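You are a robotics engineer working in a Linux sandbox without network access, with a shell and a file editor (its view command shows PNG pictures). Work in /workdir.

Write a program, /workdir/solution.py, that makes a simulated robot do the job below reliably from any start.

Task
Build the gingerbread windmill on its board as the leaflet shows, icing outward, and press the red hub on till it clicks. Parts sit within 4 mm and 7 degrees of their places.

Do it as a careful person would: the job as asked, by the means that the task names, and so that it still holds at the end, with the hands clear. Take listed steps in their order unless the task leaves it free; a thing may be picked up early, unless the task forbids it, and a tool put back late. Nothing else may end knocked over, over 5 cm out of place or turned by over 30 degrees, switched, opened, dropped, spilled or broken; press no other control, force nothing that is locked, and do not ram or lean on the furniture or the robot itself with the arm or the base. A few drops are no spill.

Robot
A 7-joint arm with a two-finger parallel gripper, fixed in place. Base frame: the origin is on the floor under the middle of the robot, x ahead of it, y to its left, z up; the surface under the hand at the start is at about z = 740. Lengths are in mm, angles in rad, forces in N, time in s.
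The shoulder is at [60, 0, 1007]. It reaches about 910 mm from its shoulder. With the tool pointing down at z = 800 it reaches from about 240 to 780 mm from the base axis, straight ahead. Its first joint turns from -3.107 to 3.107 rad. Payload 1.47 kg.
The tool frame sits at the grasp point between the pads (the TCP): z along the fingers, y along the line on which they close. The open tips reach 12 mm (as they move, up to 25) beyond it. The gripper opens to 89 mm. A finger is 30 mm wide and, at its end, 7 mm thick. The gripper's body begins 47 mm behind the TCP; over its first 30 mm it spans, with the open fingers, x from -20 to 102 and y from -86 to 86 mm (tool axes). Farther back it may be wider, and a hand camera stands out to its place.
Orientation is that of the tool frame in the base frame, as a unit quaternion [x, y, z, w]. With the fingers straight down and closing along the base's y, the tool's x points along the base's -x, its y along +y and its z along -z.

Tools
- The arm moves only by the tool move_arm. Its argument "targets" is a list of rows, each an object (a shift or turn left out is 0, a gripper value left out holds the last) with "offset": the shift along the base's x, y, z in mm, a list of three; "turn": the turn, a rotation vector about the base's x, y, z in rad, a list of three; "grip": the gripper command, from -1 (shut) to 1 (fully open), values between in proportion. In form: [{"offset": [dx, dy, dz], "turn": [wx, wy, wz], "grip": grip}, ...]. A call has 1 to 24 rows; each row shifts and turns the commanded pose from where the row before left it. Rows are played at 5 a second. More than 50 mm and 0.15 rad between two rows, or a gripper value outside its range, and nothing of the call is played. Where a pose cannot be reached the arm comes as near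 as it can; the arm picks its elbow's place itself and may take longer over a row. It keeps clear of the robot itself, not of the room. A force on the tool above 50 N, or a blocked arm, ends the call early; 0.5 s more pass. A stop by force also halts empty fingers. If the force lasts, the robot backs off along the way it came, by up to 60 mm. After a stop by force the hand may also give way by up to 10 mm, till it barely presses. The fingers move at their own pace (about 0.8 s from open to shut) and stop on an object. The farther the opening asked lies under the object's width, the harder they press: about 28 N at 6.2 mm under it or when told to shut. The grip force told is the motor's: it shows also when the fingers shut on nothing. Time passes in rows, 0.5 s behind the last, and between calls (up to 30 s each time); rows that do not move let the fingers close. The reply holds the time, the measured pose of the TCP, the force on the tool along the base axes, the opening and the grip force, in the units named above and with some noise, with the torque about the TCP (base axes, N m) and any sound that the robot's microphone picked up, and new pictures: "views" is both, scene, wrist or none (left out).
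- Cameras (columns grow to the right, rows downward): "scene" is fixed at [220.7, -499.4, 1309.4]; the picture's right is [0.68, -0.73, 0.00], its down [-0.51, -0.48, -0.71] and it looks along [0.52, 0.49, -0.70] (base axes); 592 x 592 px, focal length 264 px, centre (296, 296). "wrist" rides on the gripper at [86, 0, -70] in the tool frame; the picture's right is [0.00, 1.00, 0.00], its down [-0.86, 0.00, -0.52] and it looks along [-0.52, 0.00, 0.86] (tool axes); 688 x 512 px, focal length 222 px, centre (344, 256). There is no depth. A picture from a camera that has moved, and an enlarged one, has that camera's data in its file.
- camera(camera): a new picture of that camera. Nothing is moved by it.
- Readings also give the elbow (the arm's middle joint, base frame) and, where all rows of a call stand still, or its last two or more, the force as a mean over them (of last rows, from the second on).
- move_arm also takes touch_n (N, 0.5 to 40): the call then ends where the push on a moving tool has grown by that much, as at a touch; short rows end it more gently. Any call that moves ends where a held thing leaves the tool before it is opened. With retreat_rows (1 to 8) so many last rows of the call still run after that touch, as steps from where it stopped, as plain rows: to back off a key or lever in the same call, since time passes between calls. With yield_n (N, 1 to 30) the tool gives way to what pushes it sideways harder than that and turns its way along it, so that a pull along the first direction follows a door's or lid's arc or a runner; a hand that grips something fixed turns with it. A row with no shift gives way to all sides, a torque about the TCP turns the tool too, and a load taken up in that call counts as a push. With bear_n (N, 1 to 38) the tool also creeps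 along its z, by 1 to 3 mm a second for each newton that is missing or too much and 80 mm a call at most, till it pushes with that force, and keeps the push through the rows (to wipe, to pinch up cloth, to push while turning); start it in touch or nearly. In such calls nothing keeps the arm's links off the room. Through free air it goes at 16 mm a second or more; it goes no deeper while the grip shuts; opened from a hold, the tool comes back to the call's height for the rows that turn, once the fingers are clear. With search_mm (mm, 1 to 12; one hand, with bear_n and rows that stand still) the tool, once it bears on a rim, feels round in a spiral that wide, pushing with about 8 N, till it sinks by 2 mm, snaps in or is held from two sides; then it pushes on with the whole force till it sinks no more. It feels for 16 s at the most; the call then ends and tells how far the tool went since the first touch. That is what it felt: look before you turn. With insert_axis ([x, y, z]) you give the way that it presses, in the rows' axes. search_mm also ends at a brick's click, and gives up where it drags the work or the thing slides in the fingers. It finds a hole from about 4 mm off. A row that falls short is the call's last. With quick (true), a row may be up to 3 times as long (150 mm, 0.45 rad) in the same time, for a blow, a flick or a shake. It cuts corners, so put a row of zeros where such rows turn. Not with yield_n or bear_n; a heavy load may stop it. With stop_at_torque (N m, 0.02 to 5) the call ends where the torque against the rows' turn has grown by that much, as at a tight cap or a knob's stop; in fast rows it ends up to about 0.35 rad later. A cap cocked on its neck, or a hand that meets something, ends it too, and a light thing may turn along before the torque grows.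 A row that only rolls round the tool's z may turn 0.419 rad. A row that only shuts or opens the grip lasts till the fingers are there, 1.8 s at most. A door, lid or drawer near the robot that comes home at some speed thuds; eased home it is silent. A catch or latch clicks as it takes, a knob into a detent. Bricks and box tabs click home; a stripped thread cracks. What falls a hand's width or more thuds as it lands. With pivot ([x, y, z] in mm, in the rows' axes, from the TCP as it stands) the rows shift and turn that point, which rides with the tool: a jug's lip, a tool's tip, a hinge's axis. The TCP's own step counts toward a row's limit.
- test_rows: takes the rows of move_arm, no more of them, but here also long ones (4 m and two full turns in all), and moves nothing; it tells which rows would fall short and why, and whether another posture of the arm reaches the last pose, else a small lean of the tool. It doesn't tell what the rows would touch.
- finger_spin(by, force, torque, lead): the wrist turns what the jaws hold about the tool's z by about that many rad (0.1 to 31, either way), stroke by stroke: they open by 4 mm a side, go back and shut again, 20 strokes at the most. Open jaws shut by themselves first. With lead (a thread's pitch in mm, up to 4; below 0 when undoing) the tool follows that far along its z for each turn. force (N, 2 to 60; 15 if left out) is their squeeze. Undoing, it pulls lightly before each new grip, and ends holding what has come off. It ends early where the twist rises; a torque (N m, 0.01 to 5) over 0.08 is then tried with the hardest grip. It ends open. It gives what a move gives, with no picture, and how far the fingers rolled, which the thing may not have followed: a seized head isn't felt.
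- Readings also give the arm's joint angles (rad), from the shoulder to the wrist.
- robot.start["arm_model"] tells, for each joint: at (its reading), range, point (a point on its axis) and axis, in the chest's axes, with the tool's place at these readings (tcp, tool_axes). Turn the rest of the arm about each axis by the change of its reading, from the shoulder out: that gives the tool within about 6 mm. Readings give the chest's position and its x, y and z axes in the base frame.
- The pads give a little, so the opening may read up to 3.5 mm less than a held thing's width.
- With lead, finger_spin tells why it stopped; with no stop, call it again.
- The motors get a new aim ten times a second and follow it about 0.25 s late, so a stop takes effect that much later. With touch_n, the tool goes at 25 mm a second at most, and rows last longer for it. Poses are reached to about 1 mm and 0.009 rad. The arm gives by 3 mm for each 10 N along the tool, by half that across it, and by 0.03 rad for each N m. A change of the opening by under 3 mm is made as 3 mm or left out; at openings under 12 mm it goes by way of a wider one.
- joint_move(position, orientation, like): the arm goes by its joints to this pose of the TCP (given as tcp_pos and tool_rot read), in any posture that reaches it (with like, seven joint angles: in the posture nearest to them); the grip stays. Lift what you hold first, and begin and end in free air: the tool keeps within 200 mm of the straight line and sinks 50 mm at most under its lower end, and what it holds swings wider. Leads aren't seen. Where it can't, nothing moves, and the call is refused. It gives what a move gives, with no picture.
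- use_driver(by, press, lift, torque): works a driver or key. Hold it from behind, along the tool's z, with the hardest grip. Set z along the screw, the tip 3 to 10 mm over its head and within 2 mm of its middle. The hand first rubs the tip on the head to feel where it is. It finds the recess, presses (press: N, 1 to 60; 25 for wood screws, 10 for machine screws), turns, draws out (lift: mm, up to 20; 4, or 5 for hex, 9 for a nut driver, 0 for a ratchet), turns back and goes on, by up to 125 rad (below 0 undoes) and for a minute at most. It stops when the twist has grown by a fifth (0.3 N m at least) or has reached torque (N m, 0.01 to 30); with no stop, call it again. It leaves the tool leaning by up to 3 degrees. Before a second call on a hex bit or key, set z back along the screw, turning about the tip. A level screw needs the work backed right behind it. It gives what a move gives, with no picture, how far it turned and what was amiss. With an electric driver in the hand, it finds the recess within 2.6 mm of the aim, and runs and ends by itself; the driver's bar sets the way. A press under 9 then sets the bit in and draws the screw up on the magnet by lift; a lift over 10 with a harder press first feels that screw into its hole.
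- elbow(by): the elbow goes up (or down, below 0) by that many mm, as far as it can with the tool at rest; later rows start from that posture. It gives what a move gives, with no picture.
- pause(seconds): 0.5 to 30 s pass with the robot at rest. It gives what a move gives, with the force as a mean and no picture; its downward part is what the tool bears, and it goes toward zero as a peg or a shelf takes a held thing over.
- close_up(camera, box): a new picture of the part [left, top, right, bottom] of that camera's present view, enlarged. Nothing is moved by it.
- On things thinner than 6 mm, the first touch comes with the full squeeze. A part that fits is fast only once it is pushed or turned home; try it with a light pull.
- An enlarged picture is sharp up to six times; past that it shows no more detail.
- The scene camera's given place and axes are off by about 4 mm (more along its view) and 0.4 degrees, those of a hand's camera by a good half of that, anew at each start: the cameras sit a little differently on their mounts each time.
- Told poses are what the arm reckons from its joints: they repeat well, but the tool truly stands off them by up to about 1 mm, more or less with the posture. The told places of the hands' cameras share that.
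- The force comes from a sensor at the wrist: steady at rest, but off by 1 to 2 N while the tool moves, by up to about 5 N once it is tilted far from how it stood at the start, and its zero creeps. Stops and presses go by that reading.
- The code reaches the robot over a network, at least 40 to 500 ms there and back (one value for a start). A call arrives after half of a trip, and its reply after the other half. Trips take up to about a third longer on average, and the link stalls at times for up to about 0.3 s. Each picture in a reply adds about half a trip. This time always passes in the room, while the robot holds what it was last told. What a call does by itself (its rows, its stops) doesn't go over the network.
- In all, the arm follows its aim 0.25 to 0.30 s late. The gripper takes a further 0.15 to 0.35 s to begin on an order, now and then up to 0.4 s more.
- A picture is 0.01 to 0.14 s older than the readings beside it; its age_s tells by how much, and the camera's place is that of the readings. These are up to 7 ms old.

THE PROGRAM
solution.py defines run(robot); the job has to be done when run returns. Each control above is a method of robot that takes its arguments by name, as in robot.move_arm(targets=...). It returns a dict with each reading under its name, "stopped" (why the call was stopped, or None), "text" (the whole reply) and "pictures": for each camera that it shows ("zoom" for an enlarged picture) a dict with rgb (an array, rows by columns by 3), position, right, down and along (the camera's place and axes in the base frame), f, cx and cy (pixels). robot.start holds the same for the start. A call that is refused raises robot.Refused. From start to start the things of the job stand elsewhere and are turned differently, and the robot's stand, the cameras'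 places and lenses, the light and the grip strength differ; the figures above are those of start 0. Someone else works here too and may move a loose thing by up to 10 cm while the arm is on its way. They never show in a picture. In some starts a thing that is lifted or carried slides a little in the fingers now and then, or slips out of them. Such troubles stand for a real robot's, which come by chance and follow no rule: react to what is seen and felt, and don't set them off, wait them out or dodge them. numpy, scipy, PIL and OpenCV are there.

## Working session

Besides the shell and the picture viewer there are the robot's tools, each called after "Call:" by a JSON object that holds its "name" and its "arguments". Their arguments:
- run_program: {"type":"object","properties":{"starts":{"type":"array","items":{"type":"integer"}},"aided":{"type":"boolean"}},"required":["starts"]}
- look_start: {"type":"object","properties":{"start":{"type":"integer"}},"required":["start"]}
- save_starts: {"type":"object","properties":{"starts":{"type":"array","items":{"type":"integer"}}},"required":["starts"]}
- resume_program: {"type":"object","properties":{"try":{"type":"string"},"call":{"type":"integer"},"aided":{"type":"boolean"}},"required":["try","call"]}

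Start 0 reads:
t: 0.0
tcp_pos: [363.5, 161.9, 1072.1]
tool_rot: [-0.001, 1.0, 0.0, 0.0]
ft_force: [0.0, 0.0, 0.0]
torque: [0.0, 0.0, 0.0]
opening: 88.8
finger_force: 0.0
joint angles: [1.0, -0.504, -0.391, 2.173, -0.187, 1.443, -2.464]
elbow: [23.1, -94.0, 1286.9]
chest position: [-0.1, 0.0, 1006.8]
chest axes: [[1.0, 0.0004, 0.0], [-0.0004, 1.0, 0.0], [0.0, 0.0, 1.0]]
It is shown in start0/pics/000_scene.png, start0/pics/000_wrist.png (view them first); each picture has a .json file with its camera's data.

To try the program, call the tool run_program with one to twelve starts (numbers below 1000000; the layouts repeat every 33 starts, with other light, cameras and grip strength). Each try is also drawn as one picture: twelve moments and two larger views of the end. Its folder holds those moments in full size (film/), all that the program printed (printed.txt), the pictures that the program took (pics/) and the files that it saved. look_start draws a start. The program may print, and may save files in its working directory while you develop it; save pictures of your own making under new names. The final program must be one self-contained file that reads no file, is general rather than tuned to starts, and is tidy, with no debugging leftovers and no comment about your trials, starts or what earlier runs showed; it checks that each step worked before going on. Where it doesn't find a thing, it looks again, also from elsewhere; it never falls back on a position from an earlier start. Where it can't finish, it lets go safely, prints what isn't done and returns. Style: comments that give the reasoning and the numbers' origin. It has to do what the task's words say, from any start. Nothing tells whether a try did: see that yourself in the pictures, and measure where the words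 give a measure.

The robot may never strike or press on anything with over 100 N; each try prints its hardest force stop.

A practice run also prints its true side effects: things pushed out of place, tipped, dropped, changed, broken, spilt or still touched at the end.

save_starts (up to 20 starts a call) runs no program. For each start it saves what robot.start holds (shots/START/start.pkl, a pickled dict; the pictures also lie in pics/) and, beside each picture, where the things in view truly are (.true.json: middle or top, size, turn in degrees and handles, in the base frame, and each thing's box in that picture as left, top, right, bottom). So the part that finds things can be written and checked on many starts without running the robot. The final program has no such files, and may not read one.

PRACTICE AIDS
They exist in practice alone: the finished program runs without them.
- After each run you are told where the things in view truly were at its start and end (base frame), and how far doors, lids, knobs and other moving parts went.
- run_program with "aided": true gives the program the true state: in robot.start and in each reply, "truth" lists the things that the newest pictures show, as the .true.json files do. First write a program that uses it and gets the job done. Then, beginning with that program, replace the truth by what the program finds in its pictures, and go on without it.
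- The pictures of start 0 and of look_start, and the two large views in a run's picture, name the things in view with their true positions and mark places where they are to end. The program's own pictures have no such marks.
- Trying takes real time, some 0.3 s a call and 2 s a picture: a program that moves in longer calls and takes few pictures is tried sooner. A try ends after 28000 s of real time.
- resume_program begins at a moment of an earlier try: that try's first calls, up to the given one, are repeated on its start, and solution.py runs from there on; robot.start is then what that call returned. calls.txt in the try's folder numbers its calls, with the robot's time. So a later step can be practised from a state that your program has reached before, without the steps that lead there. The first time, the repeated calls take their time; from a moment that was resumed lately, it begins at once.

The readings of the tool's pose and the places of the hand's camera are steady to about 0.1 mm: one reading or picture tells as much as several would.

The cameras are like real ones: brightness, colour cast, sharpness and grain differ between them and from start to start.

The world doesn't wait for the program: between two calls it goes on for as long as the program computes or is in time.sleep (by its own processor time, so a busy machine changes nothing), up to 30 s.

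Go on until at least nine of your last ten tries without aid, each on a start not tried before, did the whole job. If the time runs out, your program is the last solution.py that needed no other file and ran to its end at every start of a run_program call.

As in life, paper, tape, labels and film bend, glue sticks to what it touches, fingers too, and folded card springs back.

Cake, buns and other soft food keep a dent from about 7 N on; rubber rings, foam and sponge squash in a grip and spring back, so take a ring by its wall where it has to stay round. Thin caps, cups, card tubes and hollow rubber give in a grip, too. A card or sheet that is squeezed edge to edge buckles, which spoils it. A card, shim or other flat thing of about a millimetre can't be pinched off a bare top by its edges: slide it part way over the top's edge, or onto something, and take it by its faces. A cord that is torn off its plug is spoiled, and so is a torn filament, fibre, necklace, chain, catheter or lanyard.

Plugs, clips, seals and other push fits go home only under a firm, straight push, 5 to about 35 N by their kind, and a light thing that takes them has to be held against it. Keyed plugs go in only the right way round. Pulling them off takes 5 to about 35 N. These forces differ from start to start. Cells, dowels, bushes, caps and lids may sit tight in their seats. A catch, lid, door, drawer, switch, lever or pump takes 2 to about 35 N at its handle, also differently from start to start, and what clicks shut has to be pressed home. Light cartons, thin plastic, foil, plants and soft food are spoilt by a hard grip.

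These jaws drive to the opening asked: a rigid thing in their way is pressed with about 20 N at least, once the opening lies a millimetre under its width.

```bash
cd /workdir; ls -laR . | head -50; cat start0/pics/*.json; nproc; free -g; python3 -V
```

```text
.:
total 16
drwxr-xr-x  4 agent agent 4096 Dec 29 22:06 .
drwxr-xr-x 22 root  root  4096 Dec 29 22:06 ..
drwxr-xr-x  2 agent agent 4096 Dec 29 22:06 pics
drwxr-xr-x  3 agent agent 4096 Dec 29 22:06 start0

./pics:
total 8
drwxr-xr-x 2 agent agent 4096 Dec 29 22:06 .
drwxr-xr-x 4 agent agent 4096 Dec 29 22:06 ..

./start0:
total 12
drwxr-xr-x 3 agent agent 4096 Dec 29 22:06 .
drwxr-xr-x 4 agent agent 4096 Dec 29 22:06 ..
drwxr-xr-x 2 agent agent 4096 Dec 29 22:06 pics

./start0/pics:
total 1104
drwxr-xr-x 2 agent agent   4096 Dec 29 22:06 .
drwxr-xr-x 3 agent agent   4096 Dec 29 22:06 ..
-rw-r--r-- 1 agent agent    197 Jan  1  1970 000_scene.json
-rw-r--r-- 1 agent agent 525691 Jan  1  1970 000_scene.png
-rw-r--r-- 1 agent agent    194 Jan  1  1970 000_wrist.json
-rw-r--r-- 1 agent agent 583534 Jan  1  1970 000_wrist.png
{"position": [220.7, -499.4, 1309.4], "right": [0.6835, -0.7299, 0.0], "down": [-0.5107, -0.4782, -0.7145], "along": [0.5215, 0.4884, -0.6996], "f": 264.4, "cx": 296.0, "cy": 296.0, "age_s": 0.041}{"position": [278.7, 161.4, 1142.4], "right": [-0.0017, 1.0, -0.0012], "down": [0.8563, 0.002, 0.5164], "along": [0.5164, -0.0001, -0.8563], "f": 221.9, "cx": 344.0, "cy": 256.0, "age_s": 0.034}2
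               total        used        free      shared  buff/cache   available
Mem:               3           0           3           0           0           3
Swap:              0           0           0
Python 3.13.15
```

View /workdir/start0/pics/000_scene.png

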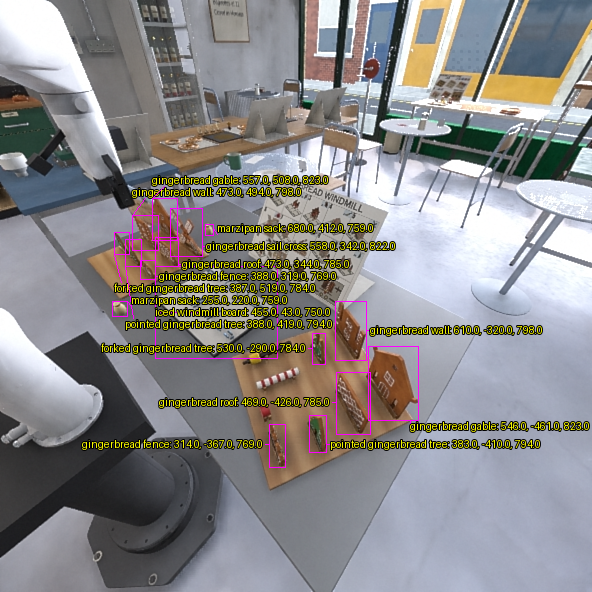

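View /workdir/start0/pics/000_wrist.png

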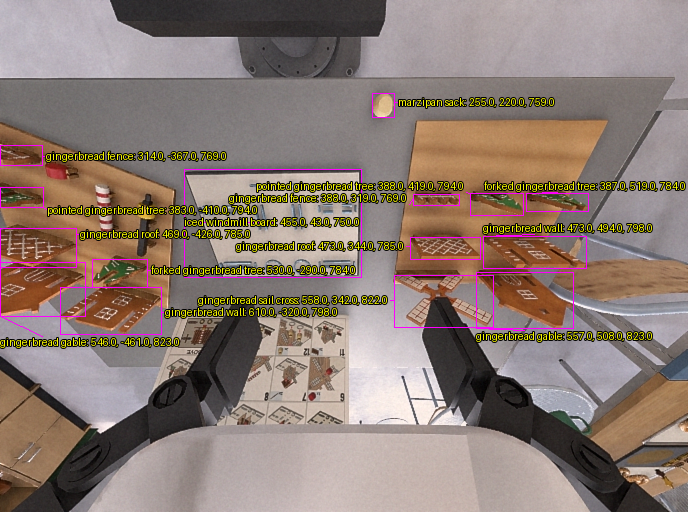

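Call:
{"name": "save_starts", "arguments": {"starts": [0,1,2,3,4,5,6,7,8,9,10,11,12,13,14,15,16,17,18,19]}}

```text
shots/0: start.pkl, pics/000_scene.true.json, pics/000_wrist.true.json
shots/1: start.pkl, pics/000_scene.true.json, pics/000_wrist.true.json
shots/2: start.pkl, pics/000_scene.true.json, pics/000_wrist.true.json
shots/3: start.pkl, pics/000_scene.true.json, pics/000_wrist.true.json
shots/4: start.pkl, pics/000_scene.true.json, pics/000_wrist.true.json
shots/5: start.pkl, pics/000_scene.true.json, pics/000_wrist.true.json
shots/6: start.pkl, pics/000_scene.true.json, pics/000_wrist.true.json
shots/7: start.pkl, pics/000_scene.true.json, pics/000_wrist.true.json
shots/8: start.pkl, pics/000_scene.true.json, pics/000_wrist.true.json
shots/9: start.pkl, pics/000_scene.true.json, pics/000_wrist.true.json
shots/10: start.pkl, pics/000_scene.true.json, pics/000_wrist.true.json
shots/11: start.pkl, pics/000_scene.true.json, pics/000_wrist.true.json
shots/12: start.pkl, pics/000_scene.true.json, pics/000_wrist.true.json
shots/13: start.pkl, pics/000_scene.true.json, pics/000_wrist.true.json
shots/14: start.pkl, pics/000_scene.true.json, pics/000_wrist.true.json
shots/15: start.pkl, pics/000_scene.true.json, pics/000_wrist.true.json
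shots/16: start.pkl, pics/000_scene.true.json, pics/000_wrist.true.json
shots/17: start.pkl, pics/000_scene.true.json, pics/000_wrist.true.json
shots/18: start.pkl, pics/000_scene.true.json, pics/000_wrist.true.json
shots/19: start.pkl, pics/000_scene.true.json, pics/000_wrist.true.json
```

```bash
cd /workdir; ls -R shots/0; cat shots/0/pics/000_scene.true.json; echo; cat shots/0/pics/000_wrist.true.json; python3 -c "
import pickle
d=pickle.load(open('shots/0/start.pkl','rb'))
for k,v in d.items():
    if k=='pictures':
        for c,p in v.items(): print(c,{a:(b if a!='rgb' else b.shape) for a,b in p.items()})
    else: print(k,':',v)
"; pip list 2>/dev/null
```

```text
shots/0:
pics
start.pkl

shots/0/pics:
000_scene.json
000_scene.png
000_scene.true.json
000_wrist.json
000_wrist.png
000_wrist.true.json
{"time_s": 0.0, "things": [{"name": "iced windmill board", "centre": [455.0, 43.0, 750.0], "size": [300.0, 220.0, 21.0], "yaw": 91.0, "tilt": 0, "foot_top_z": [740.0, 761.0], "box": [155, 266, 277, 358]}, {"name": "gingerbread wall", "centre": [473.0, 494.0, 798.0], "size": [110.0, 7.0, 100.0], "yaw": -90.0, "tilt": 0, "foot_top_z": [748.0, 848.0], "box": [132, 215, 158, 250]}, {"name": "gingerbread gable", "centre": [557.0, 508.0, 823.0], "size": [133.0, 7.0, 150.0], "yaw": -90.0, "tilt": 0, "foot_top_z": [748.0, 898.0], "box": [152, 198, 177, 240]}, {"name": "gingerbread roof", "centre": [473.0, 344.0, 785.0], "size": [100.0, 7.0, 74.0], "yaw": -90.0, "tilt": 0, "foot_top_z": [748.0, 822.0], "box": [155, 237, 178, 266]}, {"name": "forked gingerbread tree", "centre": [387.0, 519.0, 784.0], "size": [60.0, 7.0, 72.0], "yaw": -90.0, "tilt": 0, "foot_top_z": [748.0, 820.0], "box": [114, 232, 129, 254]}, {"name": "pointed gingerbread tree", "centre": [388.0, 419.0, 794.0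], "size": [60.0, 7.0, 92.0], "yaw": -90.0, "tilt": 0, "foot_top_z": [748.0, 840.0], "box": [125, 239, 141, 266]}, {"name": "gingerbread fence", "centre": [388.0, 319.0, 769.0], "size": [66.0, 7.0, 43.0], "yaw": -90.0, "tilt": 0, "foot_top_z": [748.0, 791.0], "box": [140, 260, 155, 279]}, {"name": "marzipan sack", "centre": [680.0, 412.0, 759.0], "size": [28.0, 28.0, 38.0], "yaw": -41.0, "tilt": 0, "foot_top_z": [740.0, 778.0], "box": [205, 224, 213, 235]}, {"name": "gingerbread wall", "centre": [610.0, -320.0, 798.0], "size": [110.0, 7.0, 100.0], "yaw": -114.0, "tilt": 0, "foot_top_z": [748.0, 848.0], "box": [335, 301, 366, 360]}, {"name": "gingerbread gable", "centre": [546.0, -461.0, 823.0], "size": [133.0, 7.0, 150.0], "yaw": -114.0, "tilt": 0, "foot_top_z": [748.0, 898.0], "box": [368, 346, 418, 420]}, {"name": "gingerbread roof", "centre": [469.0, -426.0, 785.0], "size": [100.0, 7.0, 74.0], "yaw": -114.0, "tilt": 0, "foot_top_z": [748.0, 822.0], "box": [336, 372, 370, 434]}, {"name": "forked gingerbread tree", "centre": [530.0, -290.0, 784.0], "size": [60.0, 7.0, 72.0], "yaw": -114.0, "tilt": 0, "foot_top_z": [748.0, 820.0], "box": [312, 333, 325, 364]}, {"name": "pointed gingerbread tree", "centre": [383.0, -410.0, 794.0], "size": [60.0, 7.0, 92.0], "yaw": -114.0, "tilt": 0, "foot_top_z": [748.0, 840.0], "box": [309, 415, 326, 452]}, {"name": "gingerbread fence", "centre": [314.0, -367.0, 769.0], "size": [66.0, 7.0, 43.0], "yaw": -114.0, "tilt": 0, "foot_top_z": [748.0, 791.0], "box": [269, 424, 285, 467]}, {"name": "marzipan sack", "centre": [255.0, 220.0, 759.0], "size": [28.0, 28.0, 38.0], "yaw": -117.0, "tilt": 0, "foot_top_z": [740.0, 778.0], "box": [112, 301, 127, 316]}, {"name": "gingerbread sail cross", "centre": [558.0, 342.0, 822.0], "size": [147.0, 7.0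, 147.0], "yaw": -90.0, "tilt": 0, "foot_top_z": [748.0, 895.0], "box": [170, 208, 202, 256]}]}
{"time_s": 0.0, "things": [{"name": "iced windmill board", "centre": [455.0, 43.0, 750.0], "size": [300.0, 220.0, 21.0], "yaw": 91.0, "tilt": 0, "foot_top_z": [740.0, 761.0], "box": [184, 169, 361, 277]}, {"name": "gingerbread wall", "centre": [473.0, 494.0, 798.0], "size": [110.0, 7.0, 100.0], "yaw": -90.0, "tilt": 0, "foot_top_z": [748.0, 848.0], "box": [483, 236, 586, 268]}, {"name": "gingerbread gable", "centre": [557.0, 508.0, 823.0], "size": [133.0, 7.0, 150.0], "yaw": -90.0, "tilt": 0, "foot_top_z": [748.0, 898.0], "box": [476, 272, 573, 328]}, {"name": "gingerbread roof", "centre": [473.0, 344.0, 785.0], "size": [100.0, 7.0, 74.0], "yaw": -90.0, "tilt": 0, "foot_top_z": [748.0, 822.0], "box": [410, 237, 480, 259]}, {"name": "forked gingerbread tree", "centre": [387.0, 519.0, 784.0], "size": [60.0, 7.0, 72.0], "yaw": -90.0, "tilt": 0, "foot_top_z": [748.0, 820.0], "box": [526, 193, 588, 211]}, {"name": "pointed gingerbread tree", "centre": [388.0, 419.0, 794.0], "size": [60.0, 7.0, 92.0], "yaw": -90.0, "tilt": 0, "foot_top_z": [748.0, 840.0], "box": [470, 193, 523, 215]}, {"name": "gingerbread fence", "centre": [388.0, 319.0, 769.0], "size": [66.0, 7.0, 43.0], "yaw": -90.0, "tilt": 0, "foot_top_z": [748.0, 791.0], "box": [413, 194, 459, 205]}, {"name": "marzipan sack", "centre": [680.0, 412.0, 759.0], "size": [28.0, 28.0, 38.0], "yaw": -41.0, "tilt": 0, "foot_top_z": [740.0, 778.0]}, {"name": "gingerbread wall", "centre": [610.0, -320.0, 798.0], "size": [110.0, 7.0, 100.0], "yaw": -114.0, "tilt": 0, "foot_top_z": [748.0, 848.0], "box": [60, 287, 161, 334]}, {"name": "gingerbread gable", "centre": [546.0, -461.0, 823.0], "size": [133.0, 7.0, 150.0], "yaw": -114.0, "tilt":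 0, "foot_top_z": [748.0, 898.0], "box": [0, 262, 85, 316]}, {"name": "gingerbread roof", "centre": [469.0, -426.0, 785.0], "size": [100.0, 7.0, 74.0], "yaw": -114.0, "tilt": 0, "foot_top_z": [748.0, 822.0], "box": [0, 228, 76, 267]}, {"name": "forked gingerbread tree", "centre": [530.0, -290.0, 784.0], "size": [60.0, 7.0, 72.0], "yaw": -114.0, "tilt": 0, "foot_top_z": [748.0, 820.0], "box": [92, 259, 147, 287]}, {"name": "pointed gingerbread tree", "centre": [383.0, -410.0, 794.0], "size": [60.0, 7.0, 92.0], "yaw": -114.0, "tilt": 0, "foot_top_z": [748.0, 840.0], "box": [0, 187, 43, 207]}, {"name": "gingerbread fence", "centre": [314.0, -367.0, 769.0], "size": [66.0, 7.0, 43.0], "yaw": -114.0, "tilt": 0, "foot_top_z": [748.0, 791.0], "box": [0, 145, 42, 165]}, {"name": "marzipan sack", "centre": [255.0, 220.0, 759.0], "size": [28.0, 28.0, 38.0], "yaw": -117.0, "tilt": 0, "foot_top_z": [740.0, 778.0], "box": [372, 93, 394, 117]}, {"name": "gingerbread sail cross", "centre": [558.0, 342.0, 822.0], "size": [147.0, 7.0, 147.0], "yaw": -90.0, "tilt": 0, "foot_top_z": [748.0, 895.0], "box": [394, 275, 493, 327]}]}stopped : None
text : t: 0.0
tcp_pos: [363.5, 161.9, 1072.1]
tool_rot: [-0.001, 1.0, 0.0, 0.0]
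ft_force: [0.0, 0.0, 0.0]
torque: [0.0, 0.0, 0.0]
opening: 88.8
finger_force: 0.0
joint angles: [1.0, -0.504, -0.391, 2.173, -0.187, 1.443, -2.464]
elbow: [23.1, -94.0, 1286.9]
chest position: [-0.1, 0.0, 1006.8]
chest axes: [[1.0, 0.0004, 0.0], [-0.0004, 1.0, 0.0], [0.0, 0.0, 1.0]]
t : 0.0
tcp_pos : [363.5, 161.9, 1072.1]
tool_rot : [-0.001, 1.0, 0.0, 0.0]
ft_force : [0.0, 0.0, 0.0]
torque : [0.0, 0.0, 0.0]
opening : 88.8
finger_force : 0.0
joint angles : [1.0, -0.504, -0.391, 2.173, -0.187, 1.443, -2.464]
elbow : [23.1, -94.0, 1286.9]
chest position : [-0.1, 0.0, 1006.8]
chest axes : [[1.0, 0.0004, 0.0], [-0.0004, 1.0, 0.0], [0.0, 0.0, 1.0]]
scene {'position': array([ 220.7, -499.4, 1309.4]), 'right': array([ 0.6835, -0.7299,  0.    ]), 'down': array([-0.5107, -0.4782, -0.7145]), 'along': array([ 0.5215,  0.4884, -0.6996]), 'f': 264.4, 'cx': 296.0, 'cy': 296.0, 'age_s': 0.041, 'rgb': (592, 592, 3)}
wrist {'position': array([ 278.7,  161.4, 1142.4]), 'right': array([-0.0017,  1.    , -0.0012]), 'down': array([0.8563, 0.002 , 0.5164]), 'along': array([ 5.164e-01, -1.000e-04, -8.563e-01]), 'f': 221.9, 'cx': 344.0, 'cy': 256.0, 'age_s': 0.034, 'rgb': (512, 688, 3)}
arm_model : {'at': [1.00042, -0.5037, -0.39043, 2.17206, -0.18623, 1.44391, -2.46458], 'range': [[-3.05433, 3.05433], [-2.02458, 2.05949], [-3.05433, 3.05433], [-0.05236, 3.15905], [-3.05433, 3.05433], [-1.65806, 3.10669], [-3.05433, 3.05433]], 'point': [[60.0, 0.0, 0.0], [60.0, 0.0, 0.0], [-16.4, -119.0, 256.6], [23.4, -94.0, 280.0], [304.4, 114.1, 312.0], [304.4, 114.1, 312.0], [363.5, 161.7, 214.9]], 'axis': [[0.0, 0.0, 1.0], [-0.8417, 0.54, 0.0], [-0.2607, -0.4063, 0.8758], [-0.5984, 0.7799, 0.1837], [0.7722, 0.6225, -0.1274], [-0.6276, 0.7785, 0.0001], [-0.0007, -0.0005, -1.0]], 'slides': [False, False, False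, False, False, False, False], 'tcp': [363.4, 161.7, 65.1], 'tool_axes': [[-1.0, -0.0015, 0.0007], [-0.0015, 1.0, -0.0005], [-0.0007, -0.0005, -1.0]]}
```

Call:
{"name": "save_starts", "arguments": {"starts": [20,21,22,23,24,25,26,27,28,29,30,31,32,33,34,66]}}

```text
shots/20: start.pkl, pics/000_scene.true.json, pics/000_wrist.true.json
shots/21: start.pkl, pics/000_scene.true.json, pics/000_wrist.true.json
shots/22: start.pkl, pics/000_scene.true.json, pics/000_wrist.true.json
shots/23: start.pkl, pics/000_scene.true.json, pics/000_wrist.true.json
shots/24: start.pkl, pics/000_scene.true.json, pics/000_wrist.true.json
shots/25: start.pkl, pics/000_scene.true.json, pics/000_wrist.true.json
shots/26: start.pkl, pics/000_scene.true.json, pics/000_wrist.true.json
shots/27: start.pkl, pics/000_scene.true.json, pics/000_wrist.true.json
shots/28: start.pkl, pics/000_scene.true.json, pics/000_wrist.true.json
shots/29: start.pkl, pics/000_scene.true.json, pics/000_wrist.true.json
shots/30: start.pkl, pics/000_scene.true.json, pics/000_wrist.true.json
shots/31: start.pkl, pics/000_scene.true.json, pics/000_wrist.true.json
shots/32: start.pkl, pics/000_scene.true.json, pics/000_wrist.true.json
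shots/33: start.pkl, pics/000_scene.true.json, pics/000_wrist.true.json
shots/34: start.pkl, pics/000_scene.true.json, pics/000_wrist.true.json
shots/66: start.pkl, pics/000_scene.true.json, pics/000_wrist.true.json
```

```bash
cd /workdir; mkdir -p v; python3 -c "
from PIL import Image
import numpy as np
for cam,name in (('scene','s'),('wrist','w')):
    ims=[Image.open(f'shots/{i}/pics/000_{cam}.png') for i in range(6)]
    w,h=ims[0].size
    M=Image.new('RGB',(w*3,h*2))
    for k,im in enumerate(ims): M.paste(im,((k%3)*w,(k//3)*h))
    M.save(f'v/m_{name}.png')
"
python3 - <<'E'
import json,pickle
for i in list(range(35))+[66]:
    d=pickle.load(open(f'/workdir/shots/{i}/start.pkl','rb'))
    T={}
    for c in ('scene','wrist'):
        for t in json.load(open(f'/workdir/shots/{i}/pics/000_{c}.true.json'))['things']:
            T[(t['name'],tuple(t['centre']))]=t
    b=[t for t in T.values() if 'board' in t['name']][0]
    print(i,d['tcp_pos'],d['tool_rot'],d['chest position'],'board',b['centre'],b['yaw'],b['size'],len(T),d['pictures']['scene']['position'],d['pictures']['scene']['f'],d['pictures']['wrist']['f'])
E
```

```text
0 [363.5, 161.9, 1072.1] [-0.001, 1.0, 0.0, 0.0] [-0.1, 0.0, 1006.8] board [455.0, 43.0, 750.0] 91.0 [300.0, 220.0, 21.0] 16 [ 220.7 -499.4 1309.4] 264.4 221.9
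1 [372.9, 119.0, 1046.7] [-0.001, 1.0, 0.0, 0.001] [-0.0, -0.1, 1007.0] board [348.0, 381.0, 750.0] 52.0 [300.0, 220.0, 21.0] 16 [ 220.3  649.7 1469.1] 217.7 221.9
2 [100.5, 420.7, 1082.2] [0.0, 1.0, 0.0, 0.0] [0.0, 0.3, 1006.9] board [516.0, 411.0, 750.0] 45.0 [300.0, 220.0, 21.0] 16 [ 400.3 -649.  1469.6] 236.2 221.9
3 [67.3, 470.8, 1054.5] [0.0, 1.0, 0.0, 0.0] [0.1, 0.0, 1007.0] board [356.0, 452.0, 750.0] -143.0 [300.0, 220.0, 21.0] 16 [ 399.7  649.6 1309.1] 198.4 221.9
4 [447.6, -118.1, 1033.4] [0.0, 1.0, 0.0, 0.0] [-0.0, -0.0, 1006.9] board [492.0, 255.0, 750.0] -44.0 [300.0, 220.0, 21.0] 16 [ 220.3  499.7 1468.8] 204.3 221.9
5 [397.0, 45.0, 1084.9] [-0.001, 1.0, 0.0, 0.0] [-0.0, 0.1, 1006.8] board [523.0, -58.0, 750.0] 14.0 [300.0, 220.0, 21.0] 16 [ 400.3 -649.2 1309.3] 223.7 221.9
6 [459.5, 57.2, 1042.9] [0.0, 1.0, 0.0, 0.0] [0.0, 0.1, 1007.1] board [452.0, -18.0, 750.0] -89.0 [300.0, 220.0, 21.0] 16 [ 220.5  649.1 1309.3] 262.9 221.9
7 [451.0, 104.9, 1010.2] [-0.001, 1.0, 0.0, 0.0] [-0.0, -0.0, 1006.8] board [515.0, 45.0, 750.0] -90.0 [300.0, 220.0, 21.0] 16 [ 220.5 -649.2 1309.3] 226.1 221.9
8 [458.7, 63.5, 1031.9] [0.002, 1.0, 0.001, 0.0] [0.0, 0.0, 1007.0] board [357.0, 354.0, 750.0] -46.0 [300.0, 220.0, 21.0] 16 [  50.5  499.9 1469.1] 230.3 221.9
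9 [442.5, 135.8, 1016.6] [0.001, 1.0, -0.001, -0.001] [0.1, -0.1, 1006.9] board [364.0, 426.0, 750.0] 58.0 [300.0, 220.0, 21.0] 16 [ 399.7  649.4 1469.2] 229.3 221.9
10 [410.0, -249.7, 1026.0] [-0.001, 1.0, 0.0, 0.0] [-0.0, -0.1, 1007.1] board [390.0, 38.0, 750.0] -93.0 [300.0, 220.0, 21.0] 16 [  50.5  649.4 1469.3] 231.0 221.9
11 [426.1, -180.3, 1014.4] [0.0, 1.0, 0.0, 0.001] [-0.1, -0.2, 1007.0] board [488.0, -49.0, 750.0] 13.0 [300.0, 220.0, 21.0] 16 [  50.7  499.3 1309.6] 223.0 221.9
12 [411.1, -213.0, 1049.6] [0.001, 1.0, 0.0, 0.001] [-0.2, -0.2, 1006.9] board [444.0, -101.0, 750.0] -20.0 [300.0, 220.0, 21.0] 16 [ 220.4  649.1 1309.6] 307.1 221.9
13 [416.6, 233.1, 1029.1] [0.0, 1.0, 0.0, 0.0] [0.1, 0.0, 1007.1] board [531.0, -45.0, 750.0] 172.0 [300.0, 220.0, 21.0] 16 [  50.8 -649.3 1309.5] 228.1 221.9
14 [446.3, -122.5, 1003.7] [0.0, 1.0, 0.0, 0.0] [-0.0, 0.1, 1006.9] board [452.0, 291.0, 750.0] -36.0 [300.0, 220.0, 21.0] 16 [  50.4  649.5 1309.2] 198.4 221.9
15 [424.1, -184.9, 1085.0] [-0.001, 1.0, 0.0, 0.0] [0.1, 0.0, 1007.1] board [484.0, 1.0, 750.0] 2.0 [300.0, 220.0, 21.0] 16 [ 220.3  649.2 1469.4] 294.6 221.9
16 [245.4, 439.0, 1016.5] [0.0, 1.0, 0.0, 0.0] [0.0, -0.1, 1006.9] board [394.0, 435.0, 750.0] -143.0 [300.0, 220.0, 21.0] 16 [ 400.3 -498.  1469.2] 272.1 221.9
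17 [433.1, -162.9, 1023.3] [0.0, 1.0, 0.0, 0.0] [0.1, -0.0, 1007.1] board [382.0, -63.0, 750.0] -87.0 [300.0, 220.0, 21.0] 16 [  50.4 -499.5 1469.3] 257.2 221.9
18 [384.6, 174.6, 1038.7] [0.001, 1.0, 0.0, 0.0] [-0.1, -0.1, 1007.0] board [498.0, -71.0, 750.0] -85.0 [300.0, 220.0, 21.0] 16 [ 220.4 -649.1 1309.1] 230.3 221.9
19 [152.0, -350.6, 983.3] [-0.001, 1.0, 0.0, 0.0] [0.0, 0.1, 1007.0] board [502.0, -151.0, 750.0] -92.0 [300.0, 220.0, 21.0] 16 [ 220.3 -649.4 1469. ] 293.6 221.9
20 [446.0, -244.5, 1080.5] [0.0, 1.0, 0.0, 0.001] [0.1, 0.1, 1007.0] board [530.0, -74.0, 750.0] -171.0 [300.0, 220.0, 21.0] 16 [  50.6 -649.2 1309.6] 248.7 221.9
21 [441.5, 137.6, 1022.0] [0.001, 1.0, 0.0, 0.001] [-0.1, 0.1, 1007.0] board [443.0, -11.0, 750.0] -95.0 [300.0, 220.0, 21.0] 16 [ 220.4 -649.3 1469.1] 240.1 221.9
22 [225.9, -300.6, 1016.7] [-0.003, 1.0, -0.003, -0.001] [0.0, 0.1, 1007.1] board [533.0, -183.0, 750.0] -167.0 [300.0, 220.0, 21.0] 16 [ 399.8 -499.6 1309.2] 198.4 221.9
23 [460.4, -50.2, 1042.0] [-0.001, 1.0, 0.0, 0.0] [-0.0, 0.0, 1006.9] board [498.0, -15.0, 750.0] -86.0 [300.0, 220.0, 21.0] 16 [  50.8 -499.4 1469.2] 281.6 221.9
24 [214.9, -288.1, 989.4] [-0.001, 1.0, 0.0, 0.0] [-0.1, 0.2, 1007.1] board [502.0, -60.0, 750.0] -88.0 [300.0, 220.0, 21.0] 16 [ 220.6  499.3 1309.2] 279.4 221.9
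25 [433.7, 136.6, 1039.4] [-0.001, 1.0, 0.0, 0.002] [-0.1, -0.0, 1006.9] board [559.0, 462.0, 750.0] -40.0 [300.0, 220.0, 21.0] 16 [  50.2  649.5 1469.2] 232.2 221.9
26 [451.6, -100.9, 1011.1] [-0.001, 1.0, 0.0, 0.0] [-0.1, 0.0, 1006.9] board [543.0, -108.0, 750.0] 92.0 [300.0, 220.0, 21.0] 16 [  50.6 -649.3 1309.5] 254.4 221.9
27 [305.3, 352.1, 1067.3] [0.0, 1.0, 0.0, 0.0] [-0.2, 0.0, 1007.1] board [500.0, 281.0, 750.0] -48.0 [300.0, 220.0, 21.0] 16 [ 399.9  649.6 1308.8] 198.4 221.9
28 [453.6, 124.1, 1055.9] [-0.001, 1.0, -0.001, 0.0] [0.2, -0.0, 1007.0] board [470.0, -84.0, 750.0] 174.0 [300.0, 220.0, 21.0] 16 [ 220.6 -649.2 1309.4] 248.6 221.9
29 [390.5, 25.2, 1049.1] [0.0, 1.0, 0.0, -0.001] [-0.1, 0.1, 1007.0] board [474.0, -36.0, 750.0] 11.0 [300.0, 220.0, 21.0] 16 [  50.7  499.3 1309.5] 271.6 221.9
30 [233.5, 343.4, 1017.7] [0.0, 1.0, 0.0, 0.0] [0.1, -0.2, 1007.0] board [475.0, 344.0, 750.0] 43.0 [300.0, 220.0, 21.0] 16 [  50.2  649.6 1469.2] 249.7 221.9
31 [332.4, -398.4, 1041.7] [-0.001, 1.0, 0.0, 0.0] [0.1, -0.2, 1007.1] board [439.0, 41.0, 750.0] 97.0 [300.0, 220.0, 21.0] 16 [ 220.5  499.4 1469.3] 274.4 221.9
32 [451.9, 100.3, 980.2] [0.001, 1.0, -0.001, 0.0] [0.3, -0.0, 1006.9] board [445.0, 412.0, 750.0] 49.0 [300.0, 220.0, 21.0] 16 [  50.7  500.  1309.2] 265.6 221.9
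33 [306.8, -328.5, 982.9] [-0.001, 1.0, 0.0, 0.0] [0.1, 0.0, 1007.0] board [455.0, 43.0, 750.0] 91.0 [300.0, 220.0, 21.0] 16 [ 220.7  499.5 1309.3] 216.6 221.9
34 [443.0, 48.9, 1014.9] [0.0, 1.0, 0.0, 0.0] [-0.2, 0.1, 1007.0] board [348.0, 381.0, 750.0] 52.0 [300.0, 220.0, 21.0] 16 [  50.5  499.8 1469.2] 269.3 221.9
66 [493.6, -203.6, 981.6] [0.0, 1.0, 0.0, 0.0] [-0.0, 0.1, 1006.9] board [455.0, 43.0, 750.0] 91.0 [300.0, 220.0, 21.0] 16 [  50.6 -649.5 1469.3] 240.7 221.9
```

View /workdir/v/m_s.png

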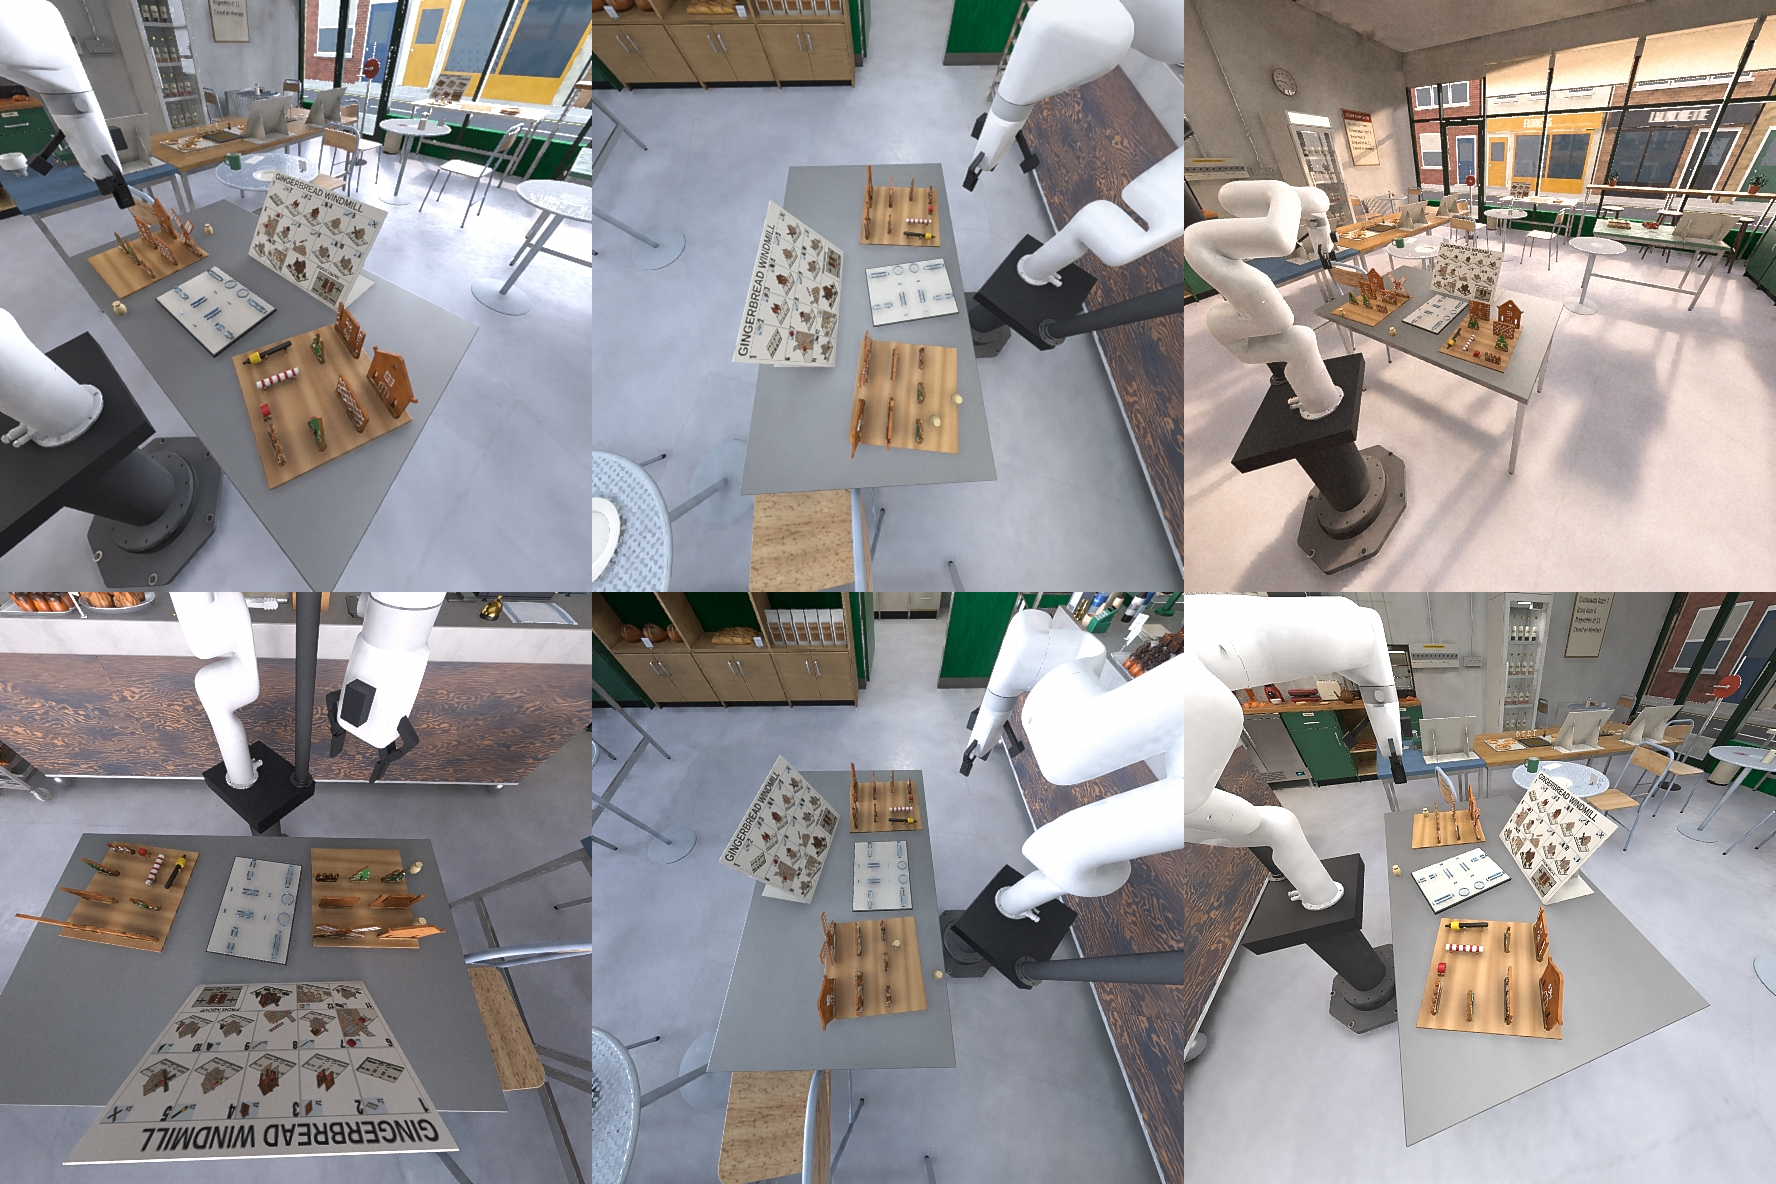

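View /workdir/v/m_w.png

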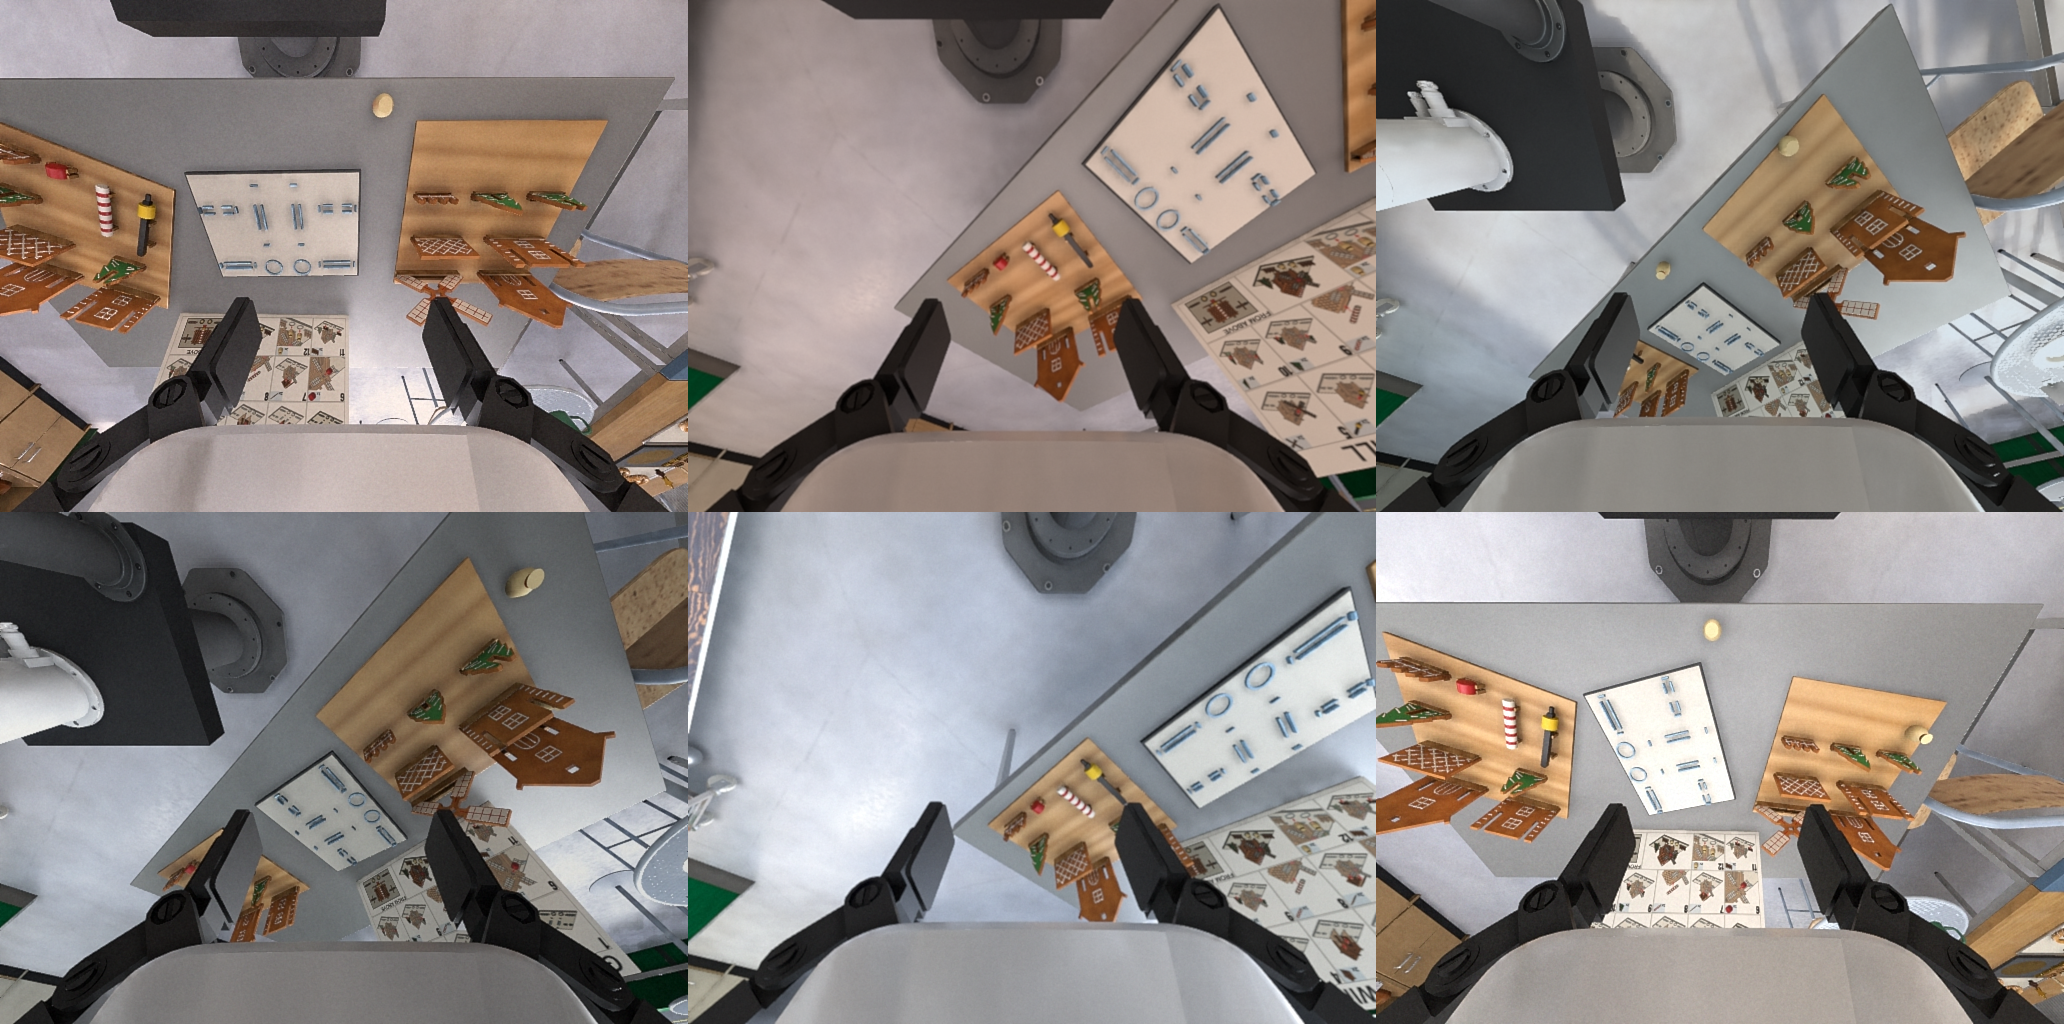

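```bash
cd /workdir; cat > solution.py <<'E'
import numpy as np
def run(robot):
    r=robot.close_up(camera='scene',box=[240,165,400,325])
    print(r['text']); p=r['pictures']['zoom']; print({k:(v if k!='rgb' else v.shape) for k,v in p.items()})
    for b in ([255,170,335,250],[315,180,395,260],[240,215,320,295],[300,235,380,315],[150,255,280,365],[225,295,425,495],[80,190,220,330]):
        r=robot.close_up(camera='scene',box=b)
        p=r['pictures']['zoom']; print({k:(v if k!='rgb' else v.shape) for k,v in p.items()})
    r=robot.close_up(camera='wrist',box=[170,150,380,300])
    p=r['pictures']['zoom']; print({k:(v if k!='rgb' else v.shape) for k,v in p.items()})
    print([m for m in dir(robot) if not m.startswith('_')])
E
```

```text
(no output)
```

Call:
{"name": "run_program", "arguments": {"starts": [0]}}

```text
start 0: the program ran to its end; ended at 2 s after 9 calls; force stops 0; side effects: none; picture: runs/003_start0/film.png
truly, at the start (base frame, mm): iced windmill board middle [455.0, 43.0, 750.0], turned 91.0 degrees; gingerbread wall middle [473.0, 494.0, 798.0], turned -90.0 degrees; gingerbread gable middle [557.0, 508.0, 823.0], turned -90.0 degrees; gingerbread roof middle [473.0, 344.0, 785.0], turned -90.0 degrees; forked gingerbread tree middle [387.0, 519.0, 784.0], turned -90.0 degrees; pointed gingerbread tree middle [388.0, 419.0, 794.0], turned -90.0 degrees; gingerbread fence middle [388.0, 319.0, 769.0], turned -90.0 degrees; marzipan sack middle [680.0, 412.0, 759.0], turned -41.0 degrees; gingerbread wall middle [610.0, -320.0, 798.0], turned -114.0 degrees; gingerbread gable middle [546.0, -461.0, 823.0], turned -114.0 degrees; gingerbread roof middle [469.0, -426.0, 785.0], turned -114.0 degrees; forked gingerbread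 tree middle [530.0, -290.0, 784.0], turned -114.0 degrees; pointed gingerbread tree middle [383.0, -410.0, 794.0], turned -114.0 degrees; gingerbread fence middle [314.0, -367.0, 769.0], turned -114.0 degrees; marzipan sack middle [255.0, 220.0, 759.0], turned -117.0 degrees; gingerbread sail cross middle [558.0, 342.0, 822.0], turned -90.0 degrees
truly, at the end (base frame, mm): iced windmill board middle [455.0, 43.0, 750.0], turned 91.0 degrees; gingerbread wall middle [473.0, 494.0, 798.0], turned -90.0 degrees; gingerbread gable middle [557.0, 508.0, 823.0], turned -90.0 degrees; gingerbread roof middle [473.0, 344.0, 785.0], turned -90.0 degrees; forked gingerbread tree middle [387.0, 519.0, 784.0], turned -90.0 degrees; pointed gingerbread tree middle [388.0, 419.0, 794.0], turned -90.0 degrees; gingerbread fence middle [388.0, 319.0, 769.0], turned -90.0 degrees; marzipan sack middle [680.0, 412.0, 759.0], turned -41.0 degrees; gingerbread wall middle [610.0, -320.0, 798.0], turned -114.0 degrees; gingerbread gable middle [546.0, -461.0, 823.0], turned -114.0 degrees; gingerbread roof middle [469.0, -426.0, 785.0], turned -114.0 degrees; forked gingerbread tree middle [530.0, -290.0, 784.0], turned -114.0 degrees; pointed gingerbread tree middle [383.0, -410.0, 794.0], turned -114.0 degrees; gingerbread fence middle [314.0, -367.0, 769.0], turned -114.0 degrees; marzipan sack middle [255.0, 220.0, 759.0], turned -117.0 degrees; gingerbread sail cross middle [558.0, 342.0, 822.0], turned -90.0 degrees
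3.70 times; it has an f, cx and cy of its own
{'position': array([ 220.7, -499.4, 1309.4]), 'right': array([ 0.6835, -0.7299,  0.    ]), 'down': array([-0.5107, -0.4782, -0.7145]), 'along': array([ 0.5215,  0.4884, -0.6996]), 'f': 978.2, 'cx': 207.2, 'cy': 484.7, 'age_s': 0.028, 'rgb': (592, 592, 3)}
{'position': array([ 220.7, -499.4, 1309.4]), 'right': array([ 0.6835, -0.7299,  0.    ]), 'down': array([-0.5107, -0.4782, -0.7145]), 'along': array([ 0.5215,  0.4884, -0.6996]), 'f': 1956.4, 'cx': 303.4, 'cy': 932.4, 'age_s': 0.032, 'rgb': (592, 592, 3)}
{'position': array([ 220.7, -499.4, 1309.4]), 'right': array([ 0.6835, -0.7299,  0.    ]), 'down': array([-0.5107, -0.4782, -0.7145]), 'along': array([ 0.5215,  0.4884, -0.6996]), 'f': 1956.4, 'cx': -140.6, 'cy': 858.4, 'age_s': 0.049, 'rgb': (592, 592, 3)}
{'position': array([ 220.7, -499.4, 1309.4]), 'right': array([ 0.6835, -0.7299,  0.    ]), 'down': array([-0.5107, -0.4782, -0.7145]), 'along': array([ 0.5215,  0.4884, -0.6996]), 'f': 1956.4, 'cx': 414.4, 'cy': 599.4, 'age_s': 0.039, 'rgb': (592, 592, 3)}
{'position': array([ 220.7, -499.4, 1309.4]), 'right': array([ 0.6835, -0.7299,  0.    ]), 'down': array([-0.5107, -0.4782, -0.7145]), 'along': array([ 0.5215,  0.4884, -0.6996]), 'f': 1956.4, 'cx': -29.6, 'cy': 451.4, 'age_s': 0.033, 'rgb': (592, 592, 3)}
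{'position': array([ 220.7, -499.4, 1309.4]), 'right': array([ 0.6835, -0.7299,  0.    ]), 'down': array([-0.5107, -0.4782, -0.7145]), 'along': array([ 0.5215,  0.4884, -0.6996]), 'f': 1203.9, 'cx': 664.9, 'cy': 232.2, 'age_s': 0.05, 'rgb': (592, 592, 3)}
{'position': array([ 220.7, -499.4, 1309.4]), 'right': array([ 0.6835, -0.7299,  0.    ]), 'down': array([-0.5107, -0.4782, -0.7145]), 'along': array([ 0.5215,  0.4884, -0.6996]), 'f': 782.6, 'cx': 210.2, 'cy': 3.0, 'age_s': 0.05, 'rgb': (592, 592, 3)}
{'position': array([ 220.7, -499.4, 1309.4]), 'right': array([ 0.6835, -0.7299,  0.    ]), 'down': array([-0.5107, -0.4782, -0.7145]), 'along': array([ 0.5215,  0.4884, -0.6996]), 'f': 1117.9, 'cx': 913.4, 'cy': 448.2, 'age_s': 0.024, 'rgb': (592, 592, 3)}
{'position': array([ 278.8,  161.3, 1142.4]), 'right': array([-0.0013,  1.    , -0.0012]), 'down': array([0.8563, 0.0017, 0.5164]), 'along': array([ 5.165e-01, -3.000e-04, -8.563e-01]), 'f': 726.8, 'cx': 570.1, 'cy': 357.6, 'age_s': 0.041, 'rgb': (512, 688, 3)}
['Refused', 'start']
```

```bash
cd /workdir; ls -R runs/003_start0; cat runs/003_start0/calls.txt; python3 -c "
from PIL import Image
import glob
fs=sorted(glob.glob('runs/003_start0/pics/*zoom*.png'));print(fs)
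M=Image.new('RGB',(1184,1184))
for k,f in enumerate(fs[1:5]): M.paste(Image.open(f),((k%2)*592,(k//2)*592))
M.save('v/a.png')
M=Image.new('RGB',(1184+100,1184))
for k,f in enumerate(fs[5:9]): M.paste(Image.open(f),((k%2)*592,(k//2)*592))
M.save('v/b.png')
"
```

```text
runs/003_start0:
calls.txt
film
film.png
pics
printed.txt
solution.py

runs/003_start0/film:
00_0s.png
01_0s.png
02_0s.png
03_0s.png
04_0s.png
05_0s.png
06_2s.png
07_2s.png
08_2s.png
09_2s.png
10_2s.png
11_2s.png

runs/003_start0/pics:
000_scene.json
000_scene.png
000_wrist.json
000_wrist.png
001_zoom.json
001_zoom.png
002_zoom.json
002_zoom.png
003_zoom.json
003_zoom.png
004_zoom.json
004_zoom.png
005_zoom.json
005_zoom.png
006_zoom.json
006_zoom.png
007_zoom.json
007_zoom.png
008_zoom.json
008_zoom.png
009_zoom.json
009_zoom.png
1 0.1 s close_up
2 0.4 s close_up
3 0.6 s close_up
4 0.9 s close_up
5 1.2 s close_up
6 1.4 s close_up
7 1.7 s close_up
8 2.0 s close_up
9 2.3 s close_up
['runs/003_start0/pics/001_zoom.png', 'runs/003_start0/pics/002_zoom.png', 'runs/003_start0/pics/003_zoom.png', 'runs/003_start0/pics/004_zoom.png', 'runs/003_start0/pics/005_zoom.png', 'runs/003_start0/pics/006_zoom.png', 'runs/003_start0/pics/007_zoom.png', 'runs/003_start0/pics/008_zoom.png', 'runs/003_start0/pics/009_zoom.png']
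```

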